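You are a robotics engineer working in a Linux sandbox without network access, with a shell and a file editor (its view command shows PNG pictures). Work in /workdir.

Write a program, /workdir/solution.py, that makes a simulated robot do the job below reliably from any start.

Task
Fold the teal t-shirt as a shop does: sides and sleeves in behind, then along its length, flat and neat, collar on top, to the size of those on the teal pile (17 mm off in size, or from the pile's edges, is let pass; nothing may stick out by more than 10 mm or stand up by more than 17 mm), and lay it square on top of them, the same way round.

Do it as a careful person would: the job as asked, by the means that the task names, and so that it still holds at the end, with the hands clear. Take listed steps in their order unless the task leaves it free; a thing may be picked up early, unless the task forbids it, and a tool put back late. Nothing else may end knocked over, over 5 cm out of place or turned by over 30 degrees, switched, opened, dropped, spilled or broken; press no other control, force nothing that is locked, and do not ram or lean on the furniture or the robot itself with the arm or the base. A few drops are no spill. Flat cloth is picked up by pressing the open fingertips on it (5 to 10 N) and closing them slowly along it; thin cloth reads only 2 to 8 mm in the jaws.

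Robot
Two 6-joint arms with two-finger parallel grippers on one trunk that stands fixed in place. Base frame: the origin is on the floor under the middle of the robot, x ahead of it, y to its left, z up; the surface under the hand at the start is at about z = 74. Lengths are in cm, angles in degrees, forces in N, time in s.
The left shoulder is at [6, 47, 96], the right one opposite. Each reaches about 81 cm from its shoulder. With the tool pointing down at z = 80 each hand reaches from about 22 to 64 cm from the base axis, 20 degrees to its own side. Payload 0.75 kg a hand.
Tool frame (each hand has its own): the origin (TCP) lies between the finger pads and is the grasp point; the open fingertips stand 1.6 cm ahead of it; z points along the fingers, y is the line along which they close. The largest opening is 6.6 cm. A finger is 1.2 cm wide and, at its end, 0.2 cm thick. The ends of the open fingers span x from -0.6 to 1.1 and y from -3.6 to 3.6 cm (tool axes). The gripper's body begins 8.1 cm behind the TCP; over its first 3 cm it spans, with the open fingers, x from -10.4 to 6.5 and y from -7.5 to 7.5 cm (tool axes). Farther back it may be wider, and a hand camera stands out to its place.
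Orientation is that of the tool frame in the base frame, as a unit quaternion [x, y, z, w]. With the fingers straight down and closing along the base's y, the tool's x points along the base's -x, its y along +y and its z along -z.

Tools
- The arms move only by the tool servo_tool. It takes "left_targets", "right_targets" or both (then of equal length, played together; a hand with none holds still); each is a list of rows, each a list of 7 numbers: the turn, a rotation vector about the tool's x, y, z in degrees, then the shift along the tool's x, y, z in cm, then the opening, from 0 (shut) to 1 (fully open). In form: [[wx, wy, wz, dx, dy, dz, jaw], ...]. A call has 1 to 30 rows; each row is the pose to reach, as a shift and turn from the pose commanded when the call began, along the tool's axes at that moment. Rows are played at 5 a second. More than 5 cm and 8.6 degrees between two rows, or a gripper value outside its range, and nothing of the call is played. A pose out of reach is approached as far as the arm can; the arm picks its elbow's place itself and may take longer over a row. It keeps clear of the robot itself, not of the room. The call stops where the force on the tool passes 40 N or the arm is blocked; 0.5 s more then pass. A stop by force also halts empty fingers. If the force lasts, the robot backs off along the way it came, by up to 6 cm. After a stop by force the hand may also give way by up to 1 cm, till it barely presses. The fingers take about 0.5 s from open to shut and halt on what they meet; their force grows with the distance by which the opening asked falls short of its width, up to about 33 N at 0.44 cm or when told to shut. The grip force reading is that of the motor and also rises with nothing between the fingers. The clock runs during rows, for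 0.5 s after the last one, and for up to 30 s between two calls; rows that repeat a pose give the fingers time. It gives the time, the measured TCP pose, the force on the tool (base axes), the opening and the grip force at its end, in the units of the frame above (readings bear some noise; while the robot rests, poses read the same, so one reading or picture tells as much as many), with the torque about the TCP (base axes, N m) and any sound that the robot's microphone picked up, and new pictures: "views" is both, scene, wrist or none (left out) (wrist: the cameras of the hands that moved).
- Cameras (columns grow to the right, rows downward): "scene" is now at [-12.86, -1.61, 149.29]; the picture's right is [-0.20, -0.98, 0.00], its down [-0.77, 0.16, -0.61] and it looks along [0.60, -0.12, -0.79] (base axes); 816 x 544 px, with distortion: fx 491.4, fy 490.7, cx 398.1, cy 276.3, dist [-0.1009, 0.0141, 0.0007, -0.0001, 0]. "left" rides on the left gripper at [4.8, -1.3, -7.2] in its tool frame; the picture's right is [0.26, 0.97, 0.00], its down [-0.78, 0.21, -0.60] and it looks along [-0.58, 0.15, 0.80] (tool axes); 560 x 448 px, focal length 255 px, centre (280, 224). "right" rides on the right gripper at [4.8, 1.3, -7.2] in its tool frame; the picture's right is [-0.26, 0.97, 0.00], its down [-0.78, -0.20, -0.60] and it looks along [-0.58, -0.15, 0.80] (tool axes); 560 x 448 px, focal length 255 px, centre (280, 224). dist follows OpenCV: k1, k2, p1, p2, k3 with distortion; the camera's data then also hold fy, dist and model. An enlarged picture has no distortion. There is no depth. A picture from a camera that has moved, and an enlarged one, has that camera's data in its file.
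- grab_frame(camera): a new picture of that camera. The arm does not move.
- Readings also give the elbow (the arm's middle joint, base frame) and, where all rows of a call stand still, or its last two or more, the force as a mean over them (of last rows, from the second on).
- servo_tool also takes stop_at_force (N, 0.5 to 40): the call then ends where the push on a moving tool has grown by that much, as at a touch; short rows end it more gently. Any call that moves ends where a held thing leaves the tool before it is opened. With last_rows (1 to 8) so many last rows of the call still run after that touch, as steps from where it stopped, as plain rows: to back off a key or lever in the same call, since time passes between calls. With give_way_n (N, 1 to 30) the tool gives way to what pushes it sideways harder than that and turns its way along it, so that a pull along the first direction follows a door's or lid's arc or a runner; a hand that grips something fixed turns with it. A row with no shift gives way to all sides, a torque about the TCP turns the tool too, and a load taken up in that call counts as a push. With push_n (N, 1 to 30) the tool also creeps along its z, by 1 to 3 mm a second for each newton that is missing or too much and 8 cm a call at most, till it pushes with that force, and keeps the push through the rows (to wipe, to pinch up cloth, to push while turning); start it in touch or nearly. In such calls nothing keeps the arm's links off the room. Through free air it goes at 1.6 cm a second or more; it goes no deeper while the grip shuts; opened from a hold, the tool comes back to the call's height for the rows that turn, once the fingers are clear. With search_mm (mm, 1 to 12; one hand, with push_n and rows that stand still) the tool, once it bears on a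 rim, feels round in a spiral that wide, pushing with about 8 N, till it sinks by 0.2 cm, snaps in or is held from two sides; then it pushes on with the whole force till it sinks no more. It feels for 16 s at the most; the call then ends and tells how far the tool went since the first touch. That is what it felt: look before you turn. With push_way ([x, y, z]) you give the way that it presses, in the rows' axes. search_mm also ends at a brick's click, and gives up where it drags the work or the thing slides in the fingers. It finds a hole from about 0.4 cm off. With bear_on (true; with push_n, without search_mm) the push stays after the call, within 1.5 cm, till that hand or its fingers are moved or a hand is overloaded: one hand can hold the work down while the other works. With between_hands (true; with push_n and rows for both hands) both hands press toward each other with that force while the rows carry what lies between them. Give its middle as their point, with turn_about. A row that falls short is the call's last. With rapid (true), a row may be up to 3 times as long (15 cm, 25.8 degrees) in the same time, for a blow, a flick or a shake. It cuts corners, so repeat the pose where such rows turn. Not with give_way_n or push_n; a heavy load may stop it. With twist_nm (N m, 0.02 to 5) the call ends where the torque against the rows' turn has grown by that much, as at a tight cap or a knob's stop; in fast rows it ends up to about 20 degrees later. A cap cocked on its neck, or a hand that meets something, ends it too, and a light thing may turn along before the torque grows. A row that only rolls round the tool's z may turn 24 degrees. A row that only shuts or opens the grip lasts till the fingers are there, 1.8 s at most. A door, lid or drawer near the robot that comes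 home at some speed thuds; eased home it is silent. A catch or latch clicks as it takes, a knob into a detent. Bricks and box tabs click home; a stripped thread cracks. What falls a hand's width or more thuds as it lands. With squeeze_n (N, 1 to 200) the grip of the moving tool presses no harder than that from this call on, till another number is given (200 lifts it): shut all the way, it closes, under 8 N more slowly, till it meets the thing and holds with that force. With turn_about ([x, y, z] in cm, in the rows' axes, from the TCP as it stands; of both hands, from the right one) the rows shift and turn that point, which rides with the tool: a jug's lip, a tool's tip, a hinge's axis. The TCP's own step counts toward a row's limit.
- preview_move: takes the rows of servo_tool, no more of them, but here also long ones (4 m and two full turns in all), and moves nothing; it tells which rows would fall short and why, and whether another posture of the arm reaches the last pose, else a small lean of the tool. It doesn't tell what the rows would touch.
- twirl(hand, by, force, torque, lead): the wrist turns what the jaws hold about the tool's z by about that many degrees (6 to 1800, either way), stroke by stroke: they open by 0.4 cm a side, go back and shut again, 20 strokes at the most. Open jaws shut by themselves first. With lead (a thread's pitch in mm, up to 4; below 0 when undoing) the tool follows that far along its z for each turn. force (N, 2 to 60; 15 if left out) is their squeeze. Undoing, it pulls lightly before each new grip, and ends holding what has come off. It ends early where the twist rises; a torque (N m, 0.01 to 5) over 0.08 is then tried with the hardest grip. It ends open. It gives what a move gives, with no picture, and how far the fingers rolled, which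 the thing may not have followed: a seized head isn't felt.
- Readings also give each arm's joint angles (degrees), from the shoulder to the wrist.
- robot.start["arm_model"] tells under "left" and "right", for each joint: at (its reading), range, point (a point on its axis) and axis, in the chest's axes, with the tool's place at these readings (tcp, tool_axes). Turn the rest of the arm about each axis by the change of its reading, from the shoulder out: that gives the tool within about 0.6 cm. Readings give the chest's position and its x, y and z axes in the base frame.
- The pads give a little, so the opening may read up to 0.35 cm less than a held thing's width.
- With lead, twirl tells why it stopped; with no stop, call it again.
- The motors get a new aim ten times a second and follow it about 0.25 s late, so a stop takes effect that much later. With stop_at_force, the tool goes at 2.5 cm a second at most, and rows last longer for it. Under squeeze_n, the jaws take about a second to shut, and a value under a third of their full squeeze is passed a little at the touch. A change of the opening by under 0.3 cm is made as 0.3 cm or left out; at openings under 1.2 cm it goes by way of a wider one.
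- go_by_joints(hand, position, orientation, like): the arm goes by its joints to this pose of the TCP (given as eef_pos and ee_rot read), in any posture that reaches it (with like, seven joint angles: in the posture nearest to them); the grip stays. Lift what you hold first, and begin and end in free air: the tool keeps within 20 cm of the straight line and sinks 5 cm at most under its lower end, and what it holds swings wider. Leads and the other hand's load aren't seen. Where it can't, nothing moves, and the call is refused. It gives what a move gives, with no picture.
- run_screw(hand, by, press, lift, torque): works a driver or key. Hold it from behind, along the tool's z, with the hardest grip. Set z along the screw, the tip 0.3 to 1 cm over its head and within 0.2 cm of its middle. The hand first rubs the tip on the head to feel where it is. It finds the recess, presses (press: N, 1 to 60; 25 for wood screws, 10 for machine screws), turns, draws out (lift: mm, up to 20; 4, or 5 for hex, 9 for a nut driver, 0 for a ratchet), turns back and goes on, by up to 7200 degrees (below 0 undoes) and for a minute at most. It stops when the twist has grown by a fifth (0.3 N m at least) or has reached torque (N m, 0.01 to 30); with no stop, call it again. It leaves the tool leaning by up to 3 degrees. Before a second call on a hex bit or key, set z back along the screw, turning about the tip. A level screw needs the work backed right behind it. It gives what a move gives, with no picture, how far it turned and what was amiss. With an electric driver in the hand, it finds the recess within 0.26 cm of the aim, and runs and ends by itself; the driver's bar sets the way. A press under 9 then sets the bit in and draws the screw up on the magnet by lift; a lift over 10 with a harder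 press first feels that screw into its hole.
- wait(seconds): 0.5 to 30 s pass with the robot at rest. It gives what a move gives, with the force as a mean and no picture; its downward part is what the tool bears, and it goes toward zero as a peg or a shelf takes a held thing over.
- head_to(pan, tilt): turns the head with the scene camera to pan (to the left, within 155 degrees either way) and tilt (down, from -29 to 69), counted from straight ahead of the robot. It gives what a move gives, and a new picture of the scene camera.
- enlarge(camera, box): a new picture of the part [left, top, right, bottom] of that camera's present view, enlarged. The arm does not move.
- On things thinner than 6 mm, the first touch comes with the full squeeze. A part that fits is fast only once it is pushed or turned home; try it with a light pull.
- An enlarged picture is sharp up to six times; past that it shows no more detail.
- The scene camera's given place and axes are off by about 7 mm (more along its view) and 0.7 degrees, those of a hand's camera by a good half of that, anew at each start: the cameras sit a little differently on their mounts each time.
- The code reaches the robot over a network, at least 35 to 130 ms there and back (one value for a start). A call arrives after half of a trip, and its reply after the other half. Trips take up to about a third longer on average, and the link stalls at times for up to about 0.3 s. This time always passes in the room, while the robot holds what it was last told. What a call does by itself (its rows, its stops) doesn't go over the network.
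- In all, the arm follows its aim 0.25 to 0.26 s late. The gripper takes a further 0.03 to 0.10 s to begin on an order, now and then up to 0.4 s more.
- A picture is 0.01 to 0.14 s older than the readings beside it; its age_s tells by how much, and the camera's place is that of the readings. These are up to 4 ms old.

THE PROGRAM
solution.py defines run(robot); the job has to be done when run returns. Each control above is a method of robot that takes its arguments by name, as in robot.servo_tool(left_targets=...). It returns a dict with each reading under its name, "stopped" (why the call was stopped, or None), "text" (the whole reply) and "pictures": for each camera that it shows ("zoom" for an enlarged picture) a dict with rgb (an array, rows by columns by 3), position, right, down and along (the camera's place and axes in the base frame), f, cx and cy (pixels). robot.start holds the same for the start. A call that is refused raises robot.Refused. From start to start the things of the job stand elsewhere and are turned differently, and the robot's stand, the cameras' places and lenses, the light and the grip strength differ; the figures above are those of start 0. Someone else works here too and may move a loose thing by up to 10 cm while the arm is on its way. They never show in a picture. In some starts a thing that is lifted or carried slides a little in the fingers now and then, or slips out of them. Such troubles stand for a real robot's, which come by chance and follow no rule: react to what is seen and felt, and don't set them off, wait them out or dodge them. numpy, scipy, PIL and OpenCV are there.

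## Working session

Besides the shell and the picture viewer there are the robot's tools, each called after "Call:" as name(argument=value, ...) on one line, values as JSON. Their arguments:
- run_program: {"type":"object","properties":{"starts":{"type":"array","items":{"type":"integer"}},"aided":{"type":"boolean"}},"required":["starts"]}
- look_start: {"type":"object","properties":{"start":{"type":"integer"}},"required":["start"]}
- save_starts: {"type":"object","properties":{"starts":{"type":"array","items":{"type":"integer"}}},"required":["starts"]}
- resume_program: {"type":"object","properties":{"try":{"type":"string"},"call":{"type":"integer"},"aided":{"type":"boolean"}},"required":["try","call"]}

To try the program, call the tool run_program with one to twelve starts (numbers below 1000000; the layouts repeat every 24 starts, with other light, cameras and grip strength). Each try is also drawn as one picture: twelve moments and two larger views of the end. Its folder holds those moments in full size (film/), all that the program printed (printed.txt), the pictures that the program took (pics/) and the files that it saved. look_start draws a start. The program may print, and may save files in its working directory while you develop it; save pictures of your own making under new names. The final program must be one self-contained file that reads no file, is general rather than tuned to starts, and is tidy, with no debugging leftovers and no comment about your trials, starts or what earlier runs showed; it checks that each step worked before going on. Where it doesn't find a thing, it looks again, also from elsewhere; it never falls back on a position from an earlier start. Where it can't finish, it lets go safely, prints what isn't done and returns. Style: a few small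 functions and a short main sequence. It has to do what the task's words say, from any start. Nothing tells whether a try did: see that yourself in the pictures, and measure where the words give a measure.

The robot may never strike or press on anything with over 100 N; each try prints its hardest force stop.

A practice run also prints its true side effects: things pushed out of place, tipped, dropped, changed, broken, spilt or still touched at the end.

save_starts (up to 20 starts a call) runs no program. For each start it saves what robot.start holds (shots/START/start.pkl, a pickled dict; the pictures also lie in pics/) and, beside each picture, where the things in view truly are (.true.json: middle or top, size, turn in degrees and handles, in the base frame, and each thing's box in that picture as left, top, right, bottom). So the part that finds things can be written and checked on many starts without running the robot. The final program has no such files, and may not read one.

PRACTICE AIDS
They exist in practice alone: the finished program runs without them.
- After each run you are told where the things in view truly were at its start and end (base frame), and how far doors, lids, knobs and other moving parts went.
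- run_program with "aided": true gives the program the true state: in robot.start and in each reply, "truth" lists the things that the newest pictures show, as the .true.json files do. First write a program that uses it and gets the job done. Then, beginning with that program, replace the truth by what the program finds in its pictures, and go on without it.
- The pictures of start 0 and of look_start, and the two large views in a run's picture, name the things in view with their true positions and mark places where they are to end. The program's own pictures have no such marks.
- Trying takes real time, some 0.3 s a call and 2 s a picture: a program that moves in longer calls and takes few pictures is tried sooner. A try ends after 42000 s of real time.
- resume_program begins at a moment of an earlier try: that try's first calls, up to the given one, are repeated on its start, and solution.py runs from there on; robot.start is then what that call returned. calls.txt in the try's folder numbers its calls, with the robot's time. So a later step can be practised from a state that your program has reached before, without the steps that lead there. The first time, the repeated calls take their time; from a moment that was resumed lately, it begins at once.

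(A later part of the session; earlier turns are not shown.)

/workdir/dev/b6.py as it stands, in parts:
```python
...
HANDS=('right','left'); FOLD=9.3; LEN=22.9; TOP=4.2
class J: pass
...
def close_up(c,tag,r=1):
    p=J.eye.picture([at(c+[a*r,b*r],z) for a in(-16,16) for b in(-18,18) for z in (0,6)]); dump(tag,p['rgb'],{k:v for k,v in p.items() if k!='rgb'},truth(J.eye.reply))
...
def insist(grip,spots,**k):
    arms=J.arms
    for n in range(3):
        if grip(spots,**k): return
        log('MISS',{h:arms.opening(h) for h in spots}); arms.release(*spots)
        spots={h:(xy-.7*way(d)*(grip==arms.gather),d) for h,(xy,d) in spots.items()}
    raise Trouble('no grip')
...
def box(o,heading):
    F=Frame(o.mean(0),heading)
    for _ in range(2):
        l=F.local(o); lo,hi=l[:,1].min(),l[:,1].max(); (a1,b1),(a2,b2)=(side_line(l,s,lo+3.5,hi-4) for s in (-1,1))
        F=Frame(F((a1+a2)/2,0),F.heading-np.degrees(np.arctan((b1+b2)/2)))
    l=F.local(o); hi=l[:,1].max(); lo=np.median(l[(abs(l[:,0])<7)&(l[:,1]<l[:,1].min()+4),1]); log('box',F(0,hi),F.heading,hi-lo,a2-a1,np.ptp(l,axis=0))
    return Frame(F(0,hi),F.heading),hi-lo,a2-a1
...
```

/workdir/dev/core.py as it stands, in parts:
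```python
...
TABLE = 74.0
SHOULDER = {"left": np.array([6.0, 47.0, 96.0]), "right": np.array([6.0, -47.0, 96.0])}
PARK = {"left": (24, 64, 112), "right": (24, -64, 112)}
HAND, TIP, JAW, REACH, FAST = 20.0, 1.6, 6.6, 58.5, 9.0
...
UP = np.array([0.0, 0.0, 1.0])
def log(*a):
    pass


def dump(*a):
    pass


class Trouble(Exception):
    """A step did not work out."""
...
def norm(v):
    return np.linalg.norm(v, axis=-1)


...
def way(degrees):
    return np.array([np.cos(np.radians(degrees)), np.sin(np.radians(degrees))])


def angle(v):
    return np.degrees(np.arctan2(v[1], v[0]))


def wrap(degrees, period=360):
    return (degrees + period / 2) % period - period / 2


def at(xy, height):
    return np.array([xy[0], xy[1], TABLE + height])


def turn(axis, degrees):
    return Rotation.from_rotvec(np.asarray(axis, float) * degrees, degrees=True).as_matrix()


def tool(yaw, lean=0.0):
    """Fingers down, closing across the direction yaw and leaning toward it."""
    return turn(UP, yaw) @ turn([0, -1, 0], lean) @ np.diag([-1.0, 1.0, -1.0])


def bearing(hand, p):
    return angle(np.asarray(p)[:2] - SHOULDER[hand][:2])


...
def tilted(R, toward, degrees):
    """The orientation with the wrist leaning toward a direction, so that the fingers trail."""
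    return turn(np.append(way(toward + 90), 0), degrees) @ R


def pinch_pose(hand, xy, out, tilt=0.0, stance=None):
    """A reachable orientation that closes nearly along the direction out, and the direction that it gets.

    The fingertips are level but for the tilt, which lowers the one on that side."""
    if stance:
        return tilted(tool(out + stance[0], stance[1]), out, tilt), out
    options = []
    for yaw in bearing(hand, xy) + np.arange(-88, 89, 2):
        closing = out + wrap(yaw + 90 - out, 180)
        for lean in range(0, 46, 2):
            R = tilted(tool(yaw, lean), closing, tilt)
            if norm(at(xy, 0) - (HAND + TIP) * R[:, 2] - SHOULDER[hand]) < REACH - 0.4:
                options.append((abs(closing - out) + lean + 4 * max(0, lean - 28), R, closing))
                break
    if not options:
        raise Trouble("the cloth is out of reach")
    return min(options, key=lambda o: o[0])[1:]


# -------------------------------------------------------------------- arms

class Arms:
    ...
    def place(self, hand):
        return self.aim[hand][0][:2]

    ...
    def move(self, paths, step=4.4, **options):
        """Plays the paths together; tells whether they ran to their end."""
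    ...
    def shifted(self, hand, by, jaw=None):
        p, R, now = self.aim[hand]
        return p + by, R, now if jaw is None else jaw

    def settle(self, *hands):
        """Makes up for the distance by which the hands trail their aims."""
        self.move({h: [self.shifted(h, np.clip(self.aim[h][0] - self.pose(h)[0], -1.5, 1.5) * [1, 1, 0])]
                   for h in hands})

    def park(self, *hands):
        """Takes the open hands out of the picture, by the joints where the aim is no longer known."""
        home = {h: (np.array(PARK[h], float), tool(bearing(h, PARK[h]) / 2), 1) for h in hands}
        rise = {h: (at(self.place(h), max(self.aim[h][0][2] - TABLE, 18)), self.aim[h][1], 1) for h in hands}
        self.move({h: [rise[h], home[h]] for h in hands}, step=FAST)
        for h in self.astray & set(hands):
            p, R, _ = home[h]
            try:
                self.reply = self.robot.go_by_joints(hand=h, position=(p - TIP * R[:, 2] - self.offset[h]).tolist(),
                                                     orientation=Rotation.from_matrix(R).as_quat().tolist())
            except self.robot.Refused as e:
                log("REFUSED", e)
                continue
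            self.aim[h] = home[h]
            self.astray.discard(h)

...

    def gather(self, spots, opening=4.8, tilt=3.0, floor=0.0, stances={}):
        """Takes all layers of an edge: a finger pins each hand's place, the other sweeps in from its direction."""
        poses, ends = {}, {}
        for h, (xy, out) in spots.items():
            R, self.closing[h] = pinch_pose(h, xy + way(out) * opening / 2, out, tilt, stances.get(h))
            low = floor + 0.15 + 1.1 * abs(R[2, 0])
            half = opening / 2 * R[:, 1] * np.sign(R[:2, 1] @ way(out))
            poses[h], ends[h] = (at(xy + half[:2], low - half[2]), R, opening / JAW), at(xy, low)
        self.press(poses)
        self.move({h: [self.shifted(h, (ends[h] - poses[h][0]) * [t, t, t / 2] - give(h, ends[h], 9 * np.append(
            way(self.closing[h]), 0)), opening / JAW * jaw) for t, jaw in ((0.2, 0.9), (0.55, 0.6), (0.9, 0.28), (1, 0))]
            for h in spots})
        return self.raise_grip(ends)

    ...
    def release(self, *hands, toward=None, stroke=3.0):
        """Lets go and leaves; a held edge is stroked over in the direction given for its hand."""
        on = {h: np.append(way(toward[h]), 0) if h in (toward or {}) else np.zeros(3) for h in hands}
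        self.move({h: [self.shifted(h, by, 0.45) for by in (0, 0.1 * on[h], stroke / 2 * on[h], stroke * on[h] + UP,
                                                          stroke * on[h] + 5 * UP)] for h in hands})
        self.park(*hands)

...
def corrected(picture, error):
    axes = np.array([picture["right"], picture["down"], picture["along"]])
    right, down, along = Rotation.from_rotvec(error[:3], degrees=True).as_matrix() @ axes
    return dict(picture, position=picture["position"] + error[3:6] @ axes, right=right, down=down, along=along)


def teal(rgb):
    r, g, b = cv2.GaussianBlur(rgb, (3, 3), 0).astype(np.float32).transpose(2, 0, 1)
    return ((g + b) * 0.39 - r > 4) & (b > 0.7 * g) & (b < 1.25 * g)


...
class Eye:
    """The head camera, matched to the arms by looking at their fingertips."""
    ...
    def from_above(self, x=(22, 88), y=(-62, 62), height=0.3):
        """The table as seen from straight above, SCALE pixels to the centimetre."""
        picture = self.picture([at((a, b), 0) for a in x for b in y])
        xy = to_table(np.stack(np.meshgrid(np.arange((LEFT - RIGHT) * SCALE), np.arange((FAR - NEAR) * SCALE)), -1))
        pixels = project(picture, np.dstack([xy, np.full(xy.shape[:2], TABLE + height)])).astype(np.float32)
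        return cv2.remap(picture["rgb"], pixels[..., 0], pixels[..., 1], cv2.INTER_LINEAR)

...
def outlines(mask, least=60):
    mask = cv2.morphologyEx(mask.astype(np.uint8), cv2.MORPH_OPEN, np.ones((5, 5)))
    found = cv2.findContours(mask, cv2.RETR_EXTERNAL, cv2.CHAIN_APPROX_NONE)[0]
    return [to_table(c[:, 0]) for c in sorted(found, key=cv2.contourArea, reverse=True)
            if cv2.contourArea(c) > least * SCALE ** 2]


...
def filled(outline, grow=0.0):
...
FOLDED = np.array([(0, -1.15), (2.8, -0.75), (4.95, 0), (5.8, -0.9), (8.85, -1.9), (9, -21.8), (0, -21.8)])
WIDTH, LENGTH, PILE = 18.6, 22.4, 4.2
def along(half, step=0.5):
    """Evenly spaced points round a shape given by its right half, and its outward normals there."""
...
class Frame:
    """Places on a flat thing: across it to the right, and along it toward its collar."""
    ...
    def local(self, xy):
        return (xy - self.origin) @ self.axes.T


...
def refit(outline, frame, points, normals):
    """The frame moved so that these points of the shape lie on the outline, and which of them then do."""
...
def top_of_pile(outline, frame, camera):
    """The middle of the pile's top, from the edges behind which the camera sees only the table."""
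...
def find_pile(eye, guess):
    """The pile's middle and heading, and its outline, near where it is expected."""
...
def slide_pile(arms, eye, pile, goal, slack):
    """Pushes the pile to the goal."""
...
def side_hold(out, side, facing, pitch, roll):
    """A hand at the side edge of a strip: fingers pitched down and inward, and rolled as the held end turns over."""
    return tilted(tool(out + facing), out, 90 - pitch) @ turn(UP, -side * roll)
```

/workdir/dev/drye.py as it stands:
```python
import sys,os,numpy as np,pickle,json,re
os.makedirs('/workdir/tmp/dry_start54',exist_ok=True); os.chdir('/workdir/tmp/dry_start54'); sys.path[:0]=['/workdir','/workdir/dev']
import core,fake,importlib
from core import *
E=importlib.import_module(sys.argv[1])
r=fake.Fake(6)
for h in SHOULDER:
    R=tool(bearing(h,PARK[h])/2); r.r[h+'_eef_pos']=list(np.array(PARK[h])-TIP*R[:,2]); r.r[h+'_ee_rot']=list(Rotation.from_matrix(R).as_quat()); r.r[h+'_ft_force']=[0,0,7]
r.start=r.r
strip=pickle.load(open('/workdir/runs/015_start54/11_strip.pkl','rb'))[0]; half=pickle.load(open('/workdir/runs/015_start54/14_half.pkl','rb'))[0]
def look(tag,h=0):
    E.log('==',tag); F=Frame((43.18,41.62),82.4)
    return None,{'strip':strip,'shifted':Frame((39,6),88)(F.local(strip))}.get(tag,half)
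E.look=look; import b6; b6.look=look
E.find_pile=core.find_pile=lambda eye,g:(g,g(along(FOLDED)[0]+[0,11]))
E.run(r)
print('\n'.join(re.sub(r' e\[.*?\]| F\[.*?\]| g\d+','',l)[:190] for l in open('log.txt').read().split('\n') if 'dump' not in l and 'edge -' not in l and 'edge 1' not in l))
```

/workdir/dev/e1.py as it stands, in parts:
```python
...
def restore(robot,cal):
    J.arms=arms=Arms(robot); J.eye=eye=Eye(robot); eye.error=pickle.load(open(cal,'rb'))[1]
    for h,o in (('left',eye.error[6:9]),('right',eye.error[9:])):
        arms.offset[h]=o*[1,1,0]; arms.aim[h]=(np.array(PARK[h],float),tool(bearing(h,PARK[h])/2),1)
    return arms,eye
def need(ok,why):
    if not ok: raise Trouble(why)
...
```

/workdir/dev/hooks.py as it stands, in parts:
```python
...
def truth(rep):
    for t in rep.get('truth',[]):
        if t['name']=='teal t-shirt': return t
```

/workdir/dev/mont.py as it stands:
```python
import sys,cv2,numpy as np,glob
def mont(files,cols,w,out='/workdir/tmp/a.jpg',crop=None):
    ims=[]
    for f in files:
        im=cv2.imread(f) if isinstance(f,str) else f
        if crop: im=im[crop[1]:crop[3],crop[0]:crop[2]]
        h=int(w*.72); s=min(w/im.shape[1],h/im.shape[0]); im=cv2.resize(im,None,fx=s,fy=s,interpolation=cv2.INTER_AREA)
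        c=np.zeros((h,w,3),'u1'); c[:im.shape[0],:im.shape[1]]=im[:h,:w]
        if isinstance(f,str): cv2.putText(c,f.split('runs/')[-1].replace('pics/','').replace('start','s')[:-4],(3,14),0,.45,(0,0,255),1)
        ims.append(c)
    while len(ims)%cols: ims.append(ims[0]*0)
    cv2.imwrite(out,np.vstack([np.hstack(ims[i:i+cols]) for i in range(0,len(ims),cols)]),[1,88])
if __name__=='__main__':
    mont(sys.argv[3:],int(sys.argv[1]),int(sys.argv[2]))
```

View /workdir/tmp/a.jpg

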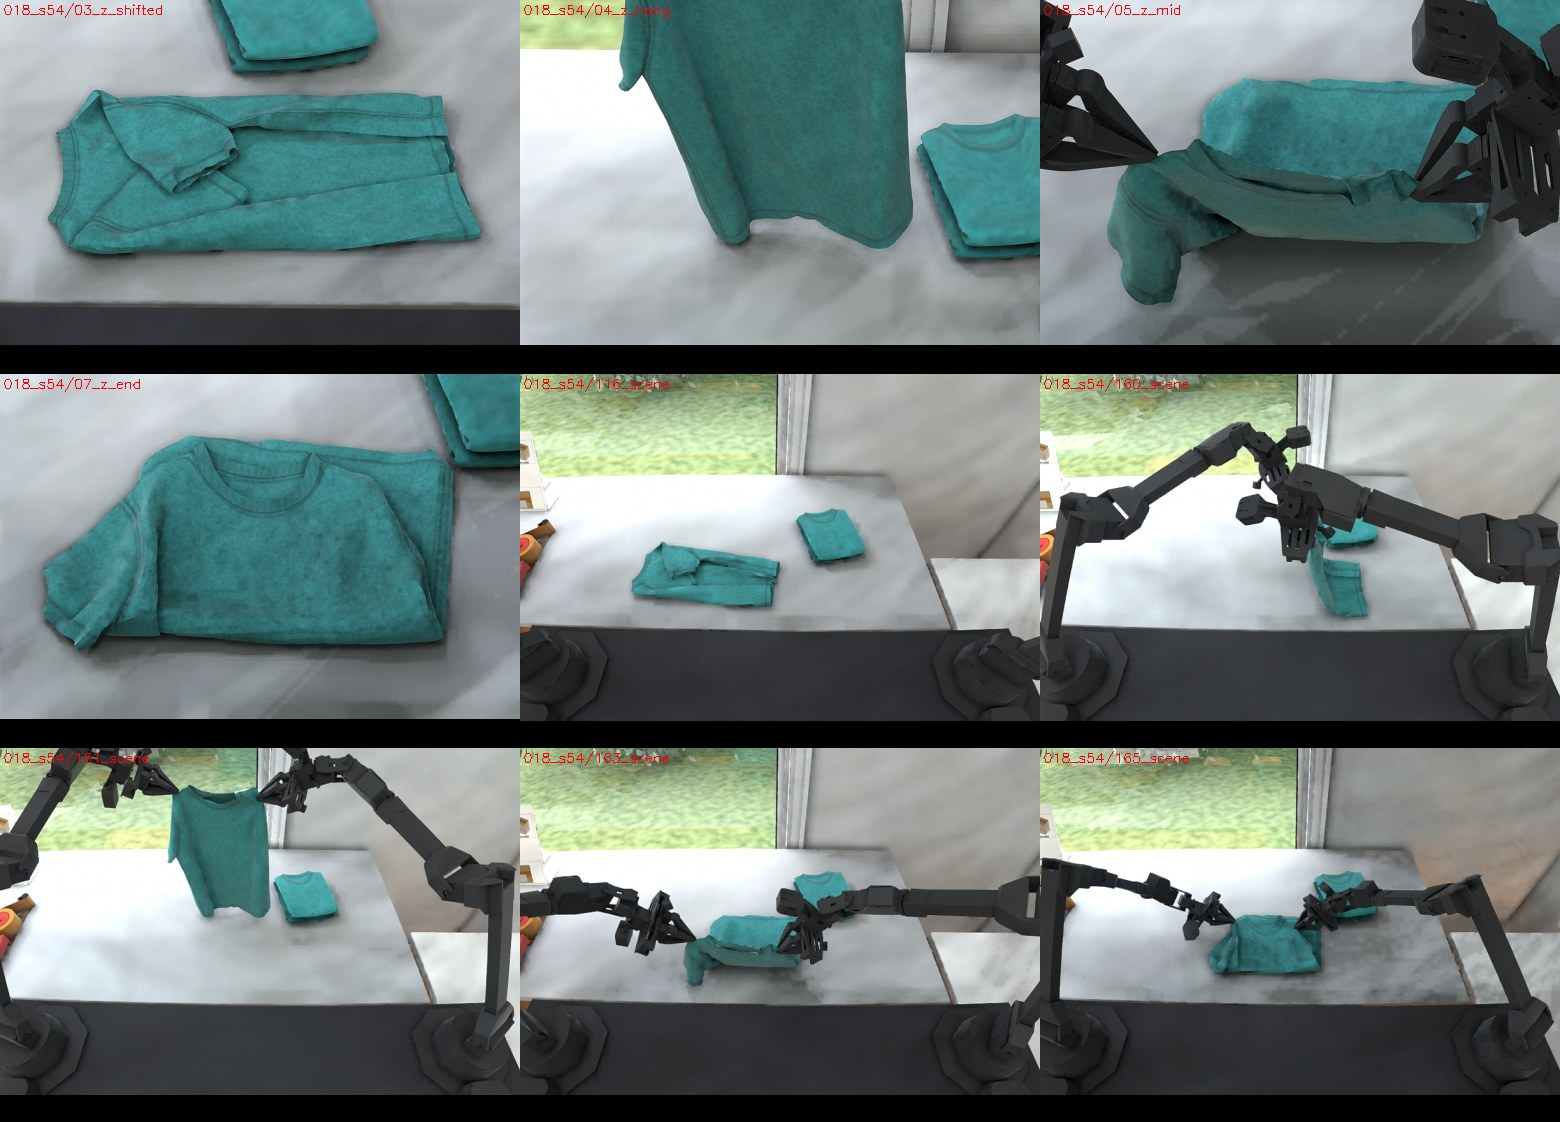

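```bash
cd /workdir
python3 - <<'E'
s=open('dev/core.py').read()
a=s.index('def pinch_pose'); b=s.index('# -------------------------------------------------------------------- arms')
s=s[:a]+'''def pinch_pose(hand, xy, out, tilt=0.0, facing=None):
    """A reachable orientation that closes nearly along the direction out, and the direction that it gets.

    The fingertips are level but for the tilt, which lowers the one on that side."""
    options = []
    for yaw in bearing(hand, xy) + np.arange(-88, 89, 2):
        closing = out + wrap(yaw + 90 - out, 180)
        for lean in range(0, 46, 2):
            R = tilted(tool(yaw, lean), closing, tilt)
            if norm(at(xy, 0) - (HAND + TIP) * R[:, 2] - SHOULDER[hand]) < REACH - 0.4:
                backward = facing is not None and abs(wrap(closing + facing - yaw)) > 90
                options.append((abs(closing - out) + lean + 4 * max(0, lean - 28), R @ turn(UP, 180 * backward), closing))
                break
    if not options:
        raise Trouble("the cloth is out of reach")
    return min(options, key=lambda o: o[0])[1:]


'''+s[b:]
s=s.replace("floor=0.0, stances={}):","floor=0.0, facing=None):").replace("out, tilt, stances.get(h))","out, tilt, facing)")
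open('dev/core.py','w').write(s)
E
cat > dev/e4.py <<'E'
import sys; sys.path.insert(0,'/workdir/dev')
from e1 import *
SIDE={'left':1,'right':-1}
def piece(o,F,lo):
    l=F.local(o)[::5]; t=np.roll(l,-2,0)-np.roll(l,2,0); n=np.stack([t[:,1],-t[:,0]],1); n/=norm(n)[:,None]+1e-9
    if np.sum(n*(l-l.mean(0)))<0: n=-n
    return l[l[:,1]>lo],n[l[:,1]>lo]
def fold_hem(arms,o,F,L,W,yf,xf):
    l=F.local(o); u=W/2-2.5; H=F.heading; shape=piece(o,F,-11)
    ends={h:l[abs(l[:,0]-s*u)<.6,1].min() for h,s in SIDE.items()}; log('ends',ends)
    insist(arms.gather,{h:(F(s*u,ends[h]+2.2),H-90*s) for h,s in SIDE.items()},facing=90)
    def pose(G,v,z,rolls,pitch=82): return {h:(at(G(s*(u+.6),v),z),side_hold(G.heading-90*s,-s,90,pitch,rolls[h]),0) for h,s in SIDE.items()}
    def play(keys,**k): need(arms.move({h:[p[h] for p in keys] for h in SIDE},**k) and all(map(arms.holds,SIDE)),'move')
    r=lambda a,b:{'right':a,'left':b}
    fold=np.array([xf,yf]); H2=angle(F(0,-8)-fold); G=Frame(fold+22.4*way(H2),H2)
    play([pose(F,-L+2,9,r(30,10)),pose(G,-25,19,r(120,60))],step=2.6,views='scene')
    _,o=look('drawn',.6); l=G.local(o); c=l[abs(l[:,0])<8,1].max(); G2,on=refit(o,Frame(G(0,c),H2),*shape); log('collar',c,G.local(G2.origin),G2.heading-H2,on.mean()); G=G2
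    play([pose(G,-19,15,r(140,110)),pose(G,-10,8,r(170,160)),pose(G,-4.8,3,r(180,180))],step=2.6,views='both'); arms.settle(*SIDE)
    arms.release(*SIDE,toward={h:G.heading-90*s for h,s in SIDE.items()},stroke=3)
    view,o=look('half',1.2); F,L,W=box(o,G.heading); close_up(F(0,-11),'z_half'); return o,F,L,W
def carry(arms,F,L,W,P,v=6.3):
    H=F.heading; u=min(W,19.5)/2-2.8; ell=L-v
    insist(arms.gather,{h:(F(s*u,-v),H-90*s) for h,s in SIDE.items()},facing=-90,opening=5.4)
    def pose(xy,z,H,pitch,roll): return {h:(at(xy+(u+.7)*way(H-90*s),z),side_hold(H-90*s,s,-90,pitch,roll),0) for h,s in SIDE.items()}
    def play(keys,**k): need(arms.move({h:[pose(*v)[h] for v in keys] for h in SIDE},**k),'move')
    B=P.heading+180; near=-L/2; top=PILE+ell+5; M=F(0,-v-.6*ell)
    play([(F(0,-v-3),10,H,78,5),(M,ell+2,H,72,15),(M,top,H+10,68,25),((M+P(0,near))/2+[4,0],top,(H+B)/2+10,55,60),(P(0,near),top,B,42,90),(P(0,near),top,B,42,90)],step=3,views='both'); close_up(P(10,0),'z_hang',1.4)
    play([(P(0,near),PILE+ell+1,B,42,90),(P(0,near+.45*ell),PILE+.8*ell+1,B,40,115),(P(0,near+.85*ell),PILE+.4*ell+2,B,36,150),(P(0,near+ell),PILE+3,B,32,175)],step=2.2,views='both')
    arms.move({h:[arms.shifted(h,b*np.append(way(B-90*s),0)+c*UP,.3) for b,c in ((0,0),(0,0),(2,.2),(4.5,1),(7,5))] for h,s in SIDE.items()})
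    arms.move({h:[(at(arms.place(h)+8*way(B-90*s),22),side_hold(B-90*s,s,-90,70,80),1)] for h,s in SIDE.items()},step=FAST); arms.park(*SIDE)
def run(robot):
    arms,eye=restore(robot,'/workdir/runs/015_start54/01_cal.pkl')
    try:
        home,_=find_pile(eye,Frame((56.6,-19.8),14)); pile=slide_pile(arms,eye,home,Frame((41.5,-20.5),8),2.5); close_up(pile.origin,'z_pile')
        J.pile=outlines(teal(eye.from_above())&filled(pile(along(FOLDED)[0]+[0,11]),4))[0] if hasattr(eye,'reply') else pile(along(FOLDED)[0]+[0,11])
        c=corrected(eye.scene,eye.error)['position']; P=top_of_pile(J.pile+(c[:2]-J.pile)*2.7/(c[2]-TABLE),pile,c); log('top',P.origin,P.heading,[(t['centre'],t['yaw']+90) for t in getattr(eye,'reply',{}).get('truth',[]) if 'folded' in t['name']])
        view,o=look('strip',.6); F,L,W=box(o,85)
        o,F,L,W=fold_hem(arms,o,F,L,W,J.pile[:,1].max()+3.5,40.5); carry(arms,F,L,W,P)
    except Trouble as e: log('TROUBLE',e); print(e); arms.release(*HANDS)
    v=eye.from_above(height=6); t=truth(eye.reply); dump('end',v,t); log('END',t and (t['top_z'],P.local(np.array(t['corners'])[:,:2]).round(1).tolist(),P.local(np.array(t['neck'][:2])))); close_up(P.origin,'z_end')
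    q=P(-23,0); arms.move({'left':[(at(q,22),tool(P.heading-90),1),(at(q,7),tool(P.heading-90,10),1)]},step=8,views='wrist'); arms.park('left')
E
python3 - <<'E'
s=open('/workdir/dev/drye.py').read()
s=s.replace("return None,{'strip':strip,'shifted':Frame((39,6),88)(F.local(strip))}.get(tag,half)","return None,{'strip':strip,'shifted':Frame((39,6),88)(F.local(strip)),'drawn':Frame((41,16),88)(F.local(strip)),'half':Frame((41,16),88)(along(FOLDED*1.04)[0])}.get(tag,half)")
s=s.replace("E.run(r)","core.Eye.from_above=lambda s,**k:np.zeros((740,1360,3),'u1'); E.close_up=lambda *a:0; E.truth=lambda r:None\ntry: E.run(r)\nexcept AttributeError as e: print(e)")
open('/workdir/dev/drye.py','w').write(s)
E
python3 dev/drye.py e4
```

```text
'Eye' object has no attribute 'reply'
[0] pile [ 56.6 -19.8] 14
[0] expect [ 41.5 -20.5] 8.0
  t=2.3 | r [ 70.7 -18.5   6.2] lean36 o6.60 
  t=6.0 | r [ 55.7 -20.7   7.2] lean5 o6.60 
  t=8.3 | r [ 24. -64.  38.] lean0 o6.60 
[0] pile [ 41.5 -20.5] 8.0
[0] top [ 39.35 -19.45] 7.744738884320185 []
[0] == strip
[0] box [43.18 41.62] 82.375295298559 42.83220202960817 19.06035930420003 [20.8  43.49]
[0] ends {'left': np.float64(-43.32184971726386), 'right': np.float64(-42.79571893594669)}
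  t=13.0 | l [47.1 -0.4  8.7] lean24 o4.80 | r [28.5  2.7  8.3] lean3 o4.80 !!right JOINT [  -3.   72. -194.]
  t=14.1 | l [47.1 -0.4  2.5] lean24 o4.80 | r [28.5  2.7  2.1] lean3 o4.80 !!right JOINT [  -3.   64. -193.]
  t=15.0 | l [47.3 -0.   0. ] lean24 o4.80 | r [28.3  2.4 -0.2] lean3 o4.80 !!right JOINT [  -3.   61. -193.]
  t=16.3 | l [43.6 -0.1 -0. ] lean24 o0.30 | r [32.1  1.7 -0.3] lean3 o0.30 !!right JOINT [  -3.   63. -197.]
  t=17.2 | l [44.7 -0.1  3.1] lean24 o0.30 | r [30.8  2.3  2.7] lean3 o0.30 !!right JOINT [  -3.   66. -196.]
  t=21.3 | l [48.  -9.9 19. ] lean40 o0.30 | r [32.8 -9.3 19. ] lean8 o0.30 !!right JOINT [  -7.   71. -328.]
[1] == drawn
[1] collar 0.5777881334639655 [-0.39  0.64] 0.2121403270625848 1.0
  t=25.4 | l [48.5 11.   3. ] lean8 o0.30 | r [33.2 11.5  3. ] lean18 o0.30 !!right JOINT [  -8.   60. -378.]
  t=26.1 | l [48.7 11.3  3. ] lean8 o0.30 | r [33.1 11.3  3. ] lean18 o0.30 !!right JOINT [  -8.   59. -378.]
  t=27.6 | l [51.7 11.2  8. ] lean5 o2.97 | r [30.1 11.4  8. ] lean18 o2.97 !!right JOINT [  -9.   63. -375.]
  t=30.7 | l [24. 64. 38.] lean0 o6.60 | r [ 24. -64.  38.] lean0 o6.60 !!right JOINT [   0.  104. -382.]
[1] == half
[1] box [41.  15.9] 87.99991718140244 22.57450703718484 18.56606995987756 [18.72 22.57]
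  t=33.8 | l [49.9  9.3  8.4] lean5 o5.40 | r [31.6  9.9  8.5] lean12 o5.40 !!right JOINT [   2.   69. -383.]
  t=34.9 | l [49.9  9.3  2.2] lean5 o5.40 | r [31.6  9.9  2.3] lean12 o5.40 !!right JOINT [   2.   62. -384.]
  t=35.8 | l [50.2  9.6 -0.2] lean5 o5.40 | r [31.4  9.7 -0.2] lean12 o5.40 !!right JOINT [   2.   58. -384.]
  t=37.1 | l [46.4  9.4 -0.3] lean5 o0.30 | r [35.9  9.1 -0.2] lean14 o0.30 !!right JOINT [   3.   60. -388.] !!GAP 0.8
  t=38.0 | l [47.3  9.4  2.7] lean5 o0.30 | r [34.3  9.8  2.9] lean14 o0.30 !!right JOINT [   3.   62. -386.] !!GAP 0.9
  t=44.5 | l [ 30.5 -11.8  25.5] lean48 o0.30 | r [ 30.3 -25.6  25.5] lean44 o0.30 !!right JOINT [  48.   65. -462.]
  t=45.6 | l [ 27.2 -13.9  25.5] lean48 o0.30 | r [ 29.1 -28.1  25.5] lean48 o0.30 !!right JOINT [  50.   74. -470.]
  t=49.1 | l [ 43.3 -11.7   7.2] lean58 o0.30 | r [ 45.3 -25.9   7.2] lean58 o0.30 !!right JOINT [  66.   68. -413.]
  t=50.8 | l [42.4 -4.7 12.2] lean58 o1.98 | r [ 46.2 -32.8  12.2] lean58 o1.98 !!right JOINT [  58.   77. -408.]
  t=52.7 | l [41.3  3.2 22. ] lean20 o6.60 | r [ 47.3 -40.8  22. ] lean20 o6.60 !!right JOINT [  20.   80. -473.]
  t=55.2 | l [24. 64. 38.] lean0 o6.60 | r [ 24. -64.  38.] lean0 o6.60 !!right JOINT [  -0.  104. -382.]
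```

```bash
cd /workdir; python3 - <<'E'
s=open('dev/core.py').read()
s=s.replace("tool(bearing(h, PARK[h]) / 2)","tool(bearing(h, PARK[h]))")
s=s.replace("floor=0.0, facing=None):","floor=0.0, facing={}):").replace("out, tilt, facing)\n            low","out, tilt, facing.get(h))\n            low")
open('dev/core.py','w').write(s)
s=open('dev/e4.py').read()
s=s.replace("facing=90)","facing=K)").replace("-s,90,pitch,rolls[h])","-s,K[h],pitch,rolls[h])").replace("facing=-90,","facing={h:-90 for h in SIDE},")
s=s.replace("SIDE={'left':1,'right':-1}","SIDE={'left':1,'right':-1}; K={'left':90,'right':-90}")
s=s.replace("r(30,10)","r(20,20)").replace("r(120,60)","r(75,85)").replace("r(140,110)","r(100,115)").replace("r(170,160)","r(135,160)").replace("r(180,180)","r(145,180)")
s=s.replace("arms,eye=restore(robot,'/workdir/runs/015_start54/01_cal.pkl')","arms,eye=restore(robot,'/workdir/runs/015_start54/01_cal.pkl'); arms.park('left','right')")
open('dev/e4.py','w').write(s)
E
python3 dev/drye.py e4 | tail -28
```

```text
[0] box [43.18 41.62] 82.375295298559 42.83220202960817 19.06035930420003 [20.8  43.49]
[0] ends {'left': np.float64(-43.32184971726386), 'right': np.float64(-42.79571893594669)}
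  t=12.3 | l [47.1 -0.4  8.7] lean24 o4.80 | r [28.5  2.7  8.3] lean3 o4.80 
  t=13.4 | l [47.1 -0.4  2.5] lean24 o4.80 | r [28.5  2.7  2.1] lean3 o4.80 
  t=14.3 | l [47.3 -0.   0. ] lean24 o4.80 | r [28.3  2.4 -0.2] lean3 o4.80 
  t=15.6 | l [43.6 -0.1 -0. ] lean24 o0.30 | r [32.1  1.7 -0.3] lean3 o0.30 
  t=16.5 | l [44.7 -0.1  3.1] lean24 o0.30 | r [30.8  2.3  2.7] lean3 o0.30 
  t=19.6 | l [48.  -9.9 19. ] lean40 o0.30 | r [32.8 -9.3 19. ] lean8 o0.30 
[1] == drawn
[1] collar 0.5777881334639655 [-0.39  0.64] 0.2121403270625848 1.0
  t=23.1 | l [48.5 11.   3. ] lean8 o0.30 | r [33.2 11.5  3. ] lean18 o0.30 
  t=23.8 | l [48.7 11.3  3. ] lean8 o0.30 | r [33.1 11.3  3. ] lean18 o0.30 
  t=25.3 | l [51.7 11.2  8. ] lean5 o2.97 | r [30.1 11.4  8. ] lean18 o2.97 
  t=30.0 | l [24. 64. 38.] lean0 o6.60 | r [ 24. -64.  38.] lean0 o6.60 
[1] == half
[1] box [41.  15.9] 87.99991718140244 22.57450703718484 18.56606995987756 [18.72 22.57]
  t=33.1 | l [49.9  9.3  8.4] lean5 o5.40 | r [31.6  9.9  8.5] lean12 o5.40 
  t=34.2 | l [49.9  9.3  2.2] lean5 o5.40 | r [31.6  9.9  2.3] lean12 o5.40 
  t=35.1 | l [50.2  9.6 -0.2] lean5 o5.40 | r [31.4  9.7 -0.2] lean12 o5.40 
  t=36.4 | l [46.4  9.4 -0.3] lean5 o0.30 | r [35.9  9.1 -0.2] lean14 o0.30 !!GAP 0.8
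  t=37.3 | l [47.3  9.4  2.7] lean5 o0.30 | r [34.3  9.8  2.9] lean14 o0.30 !!GAP 0.9
  t=43.8 | l [ 30.5 -11.8  25.5] lean48 o0.30 | r [ 30.3 -25.6  25.5] lean44 o0.30 
  t=44.9 | l [ 27.2 -13.9  25.5] lean48 o0.30 | r [ 29.1 -28.1  25.5] lean48 o0.30 
  t=48.4 | l [ 43.3 -11.7   7.2] lean58 o0.30 | r [ 45.3 -25.9   7.2] lean58 o0.30 
  t=50.1 | l [42.4 -4.7 12.2] lean58 o1.98 | r [ 46.2 -32.8  12.2] lean58 o1.98 
  t=52.0 | l [41.3  3.2 22. ] lean20 o6.60 | r [ 47.3 -40.8  22. ] lean20 o6.60 
  t=54.7 | l [24. 64. 38.] lean0 o6.60 | r [ 24. -64.  38.] lean0 o6.60 
```

```bash
cd /workdir; sed -i 's/opening=5.4)/opening=5.4,tilt=8)/' dev/e4.py; python3 dev/drye.py e4 | grep '!!'; cp dev/e4.py solution.py
```

```text
(no output)
```

Call:
resume_program(try="015_start54", call=91, aided=true)

```text
start 54: the program crashed; ended at 244 s after 34 calls; force stops 0; side effects: none; picture: runs/019_start54/film.png
truly, at the start (base frame, cm): teal t-shirt middle [46.8, 10.2, 76.2], its own corners (two of the hem, then the upper outer ends) [[41.3, 9.3, 74.3], [47.3, 10.6, 74.2], [48.3, 3.3, 74.1], [45.7, 22.4, 74.2]], the middle of its top edge [52.2, 12.3, 74.2], 22% lying open; folded teal t-shirt middle [56.6, -19.7, 77.1], turned -76.0 degrees; folded teal t-shirt middle [57.6, -18.5, 75.0], turned -79.0 degrees
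truly, at the end (base frame, cm): teal t-shirt middle [40.1, 21.1, 74.8], its own corners (two of the hem, then the upper outer ends) [[42.2, -1.6, 75.5], [35.6, 0.4, 75.2], [44.3, 29.4, 74.6], [38.9, 30.9, 76.3]], the middle of its top edge [42.9, 40.9, 74.3], 54% lying open
the pile does not go to its place
Traceback (most recent call last):
  File "solution.py", line 40, in run
    v=eye.from_above(height=6); t=truth(eye.reply); dump('end',v,t); log('END',t and (t['top_z'],P.local(np.array(t['corners'])[:,:2]).round(1).tolist(),P.local(np.array(t['neck'][:2])))); close_up(P.origin,'z_end')
                                                                                                 ^
UnboundLocalError: cannot access local variable 'P' where it is not associated with a value
```

```bash
cd /workdir; cut -c1-200 runs/019_start54/log.txt; python3 dev/mont.py 4 400 $(ls runs/019_start54/film/*.png | tail -12)
```

```text
  t=173.9 | l [24. 64. 38.] e[-0.1 -0.  -0.2] lean0 F[0 0 0] o6.60 g0 | r [ 24. -64.  38.] e[-0.1  0.  -0.3] lean0 F[-1  1  0] o6.60 g0
[10] pile [ 56.82 -19.6 ] 12.969252586364746
[10] expect [ 55.91 -17.83] 8.0
  t=177.7 | r [ 59.2 -31.5   6.2] e[-0.2 -0.2 -0.3] lean18 F[2 1 2] o6.60 g0
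  t=180.7 | r [ 57.3 -29.9   7.2] e[-1.1 -0.1 -3.1] lean18 F[ 0  0 -3] o6.60 g0
  t=183.7 | r [ 24. -64.  38.] e[ 0.5 -0.2 -1. ] lean0 F[-1  0 -3] o6.60 g0
[28] pile [ 56.74 -19.5 ] 12.565345764160156
[28] expect [ 55.91 -17.88] 8.0
  t=187.2 | r [ 59.  -31.4   6.2] e[ 0.  -0.4 -0.4] lean18 F[1 0 2] o6.60 g0
  t=190.2 | r [ 57.3 -29.9   7.2] e[-1.1 -0.2 -3. ] lean18 F[ 0  0 -3] o6.60 g0
  t=193.2 | r [ 24. -64.  38.] e[ 0.3  0.3 -0.7] lean0 F[ 0  0 -2] o6.60 g0
[46] pile [ 56.74 -19.47] 12.21571159362793
[46] expect [ 55.96 -17.92] 8.0
  t=196.6 | r [ 59.1 -31.3   6.2] e[-0.1 -0.1 -0.3] lean18 F[2 0 1] o6.60 g0
  t=199.7 | r [ 57.4 -29.9   7.2] e[-1.1 -0.1 -3. ] lean18 F[-2  0 -3] o6.60 g0
  t=202.7 | r [ 24. -64.  38.] e[ 0.3  0.2 -1.2] lean0 F[ 0 -1 -3] o6.60 g0
[69] pile [ 56.74 -19.47] 12.21571159362793
[69] expect [ 55.96 -17.92] 8.0
  t=206.1 | r [ 59.1 -31.3   6.2] e[-0.2 -0.6 -0.1] lean18 F[1 0 2] o6.60 g0
  t=209.2 | r [ 57.4 -29.9   7.2] e[-1.1 -0.2 -3. ] lean18 F[ 2  0 -4] o6.60 g0
  t=212.2 | r [ 24. -64.  38.] e[ 0.1  0.1 -0.8] lean0 F[-1  2 -4] o6.60 g0
[91] pile [ 56.74 -19.43] 12.094748497009277
[91] expect [ 55.98 -17.93] 8.0
  t=215.6 | r [ 59.1 -31.3   6.2] e[-0.7 -0.3 -0.3] lean18 F[1 0 1] o6.60 g0
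  t=218.7 | r [ 57.4 -29.9   7.2] e[-1.1 -0.1 -3.2] lean18 F[ 1  0 -3] o6.60 g0
  t=221.7 | r [ 24. -64.  38.] e[ 0.3  0.1 -0.8] lean0 F[-2  0 -3] o6.60 g0
[110] pile [ 56.72 -19.45] 12.094749450683594
[110] expect [ 55.96 -17.94] 8.0
  t=225.1 | r [ 59.  -31.3   6.2] e[-0.2 -0.   0.2] lean18 F[2 1 2] o6.60 g0
  t=228.2 | r [ 57.4 -30.    7.2] e[-0.9 -0.1 -3.3] lean18 F[-1  0 -4] o6.60 g0
  t=231.2 | r [ 24. -64.  38.] e[ 0.3 -0.1 -0.7] lean0 F[-2  2 -2] o6.60 g0
[128] pile [ 56.72 -19.45] 12.094749450683594
[128] expect [ 55.96 -17.94] 8.0
  t=234.5 | r [ 59.  -31.3   6.2] e[ 0.  -0.  -0.4] lean18 F[ 1 -1  2] o6.60 g0
  t=237.6 | r [ 57.4 -30.    7.2] e[-1.1 -0.1 -2.9] lean18 F[ 0  0 -3] o6.60 g0
  t=240.6 | r [ 24. -64.  38.] e[ 0.1 -0.1 -1. ] lean0 F[ 0  1 -4] o6.60 g0
[148] TROUBLE the pile does not go to its place
  t=242.6 | r [ 24. -64.  43.] e[-0.1 -0.2 -0.4] lean0 F[-2  3 -5] o3.00 g0 | l [24. 64. 43.] e[ 0.  -0.2 -0.3] lean0 F[-3 -2 -5] o3.00 g0
  t=244.2 | r [ 24. -64.  38.] e[ 0.4 -0.4 -0.4] lean0 F[ 3 -3  3] o6.60 g0 | l [24. 64. 38.] e[ 0.1  0.2 -0.4] lean0 F[2 3 3] o6.60 g0
[156] dump 01_end
```

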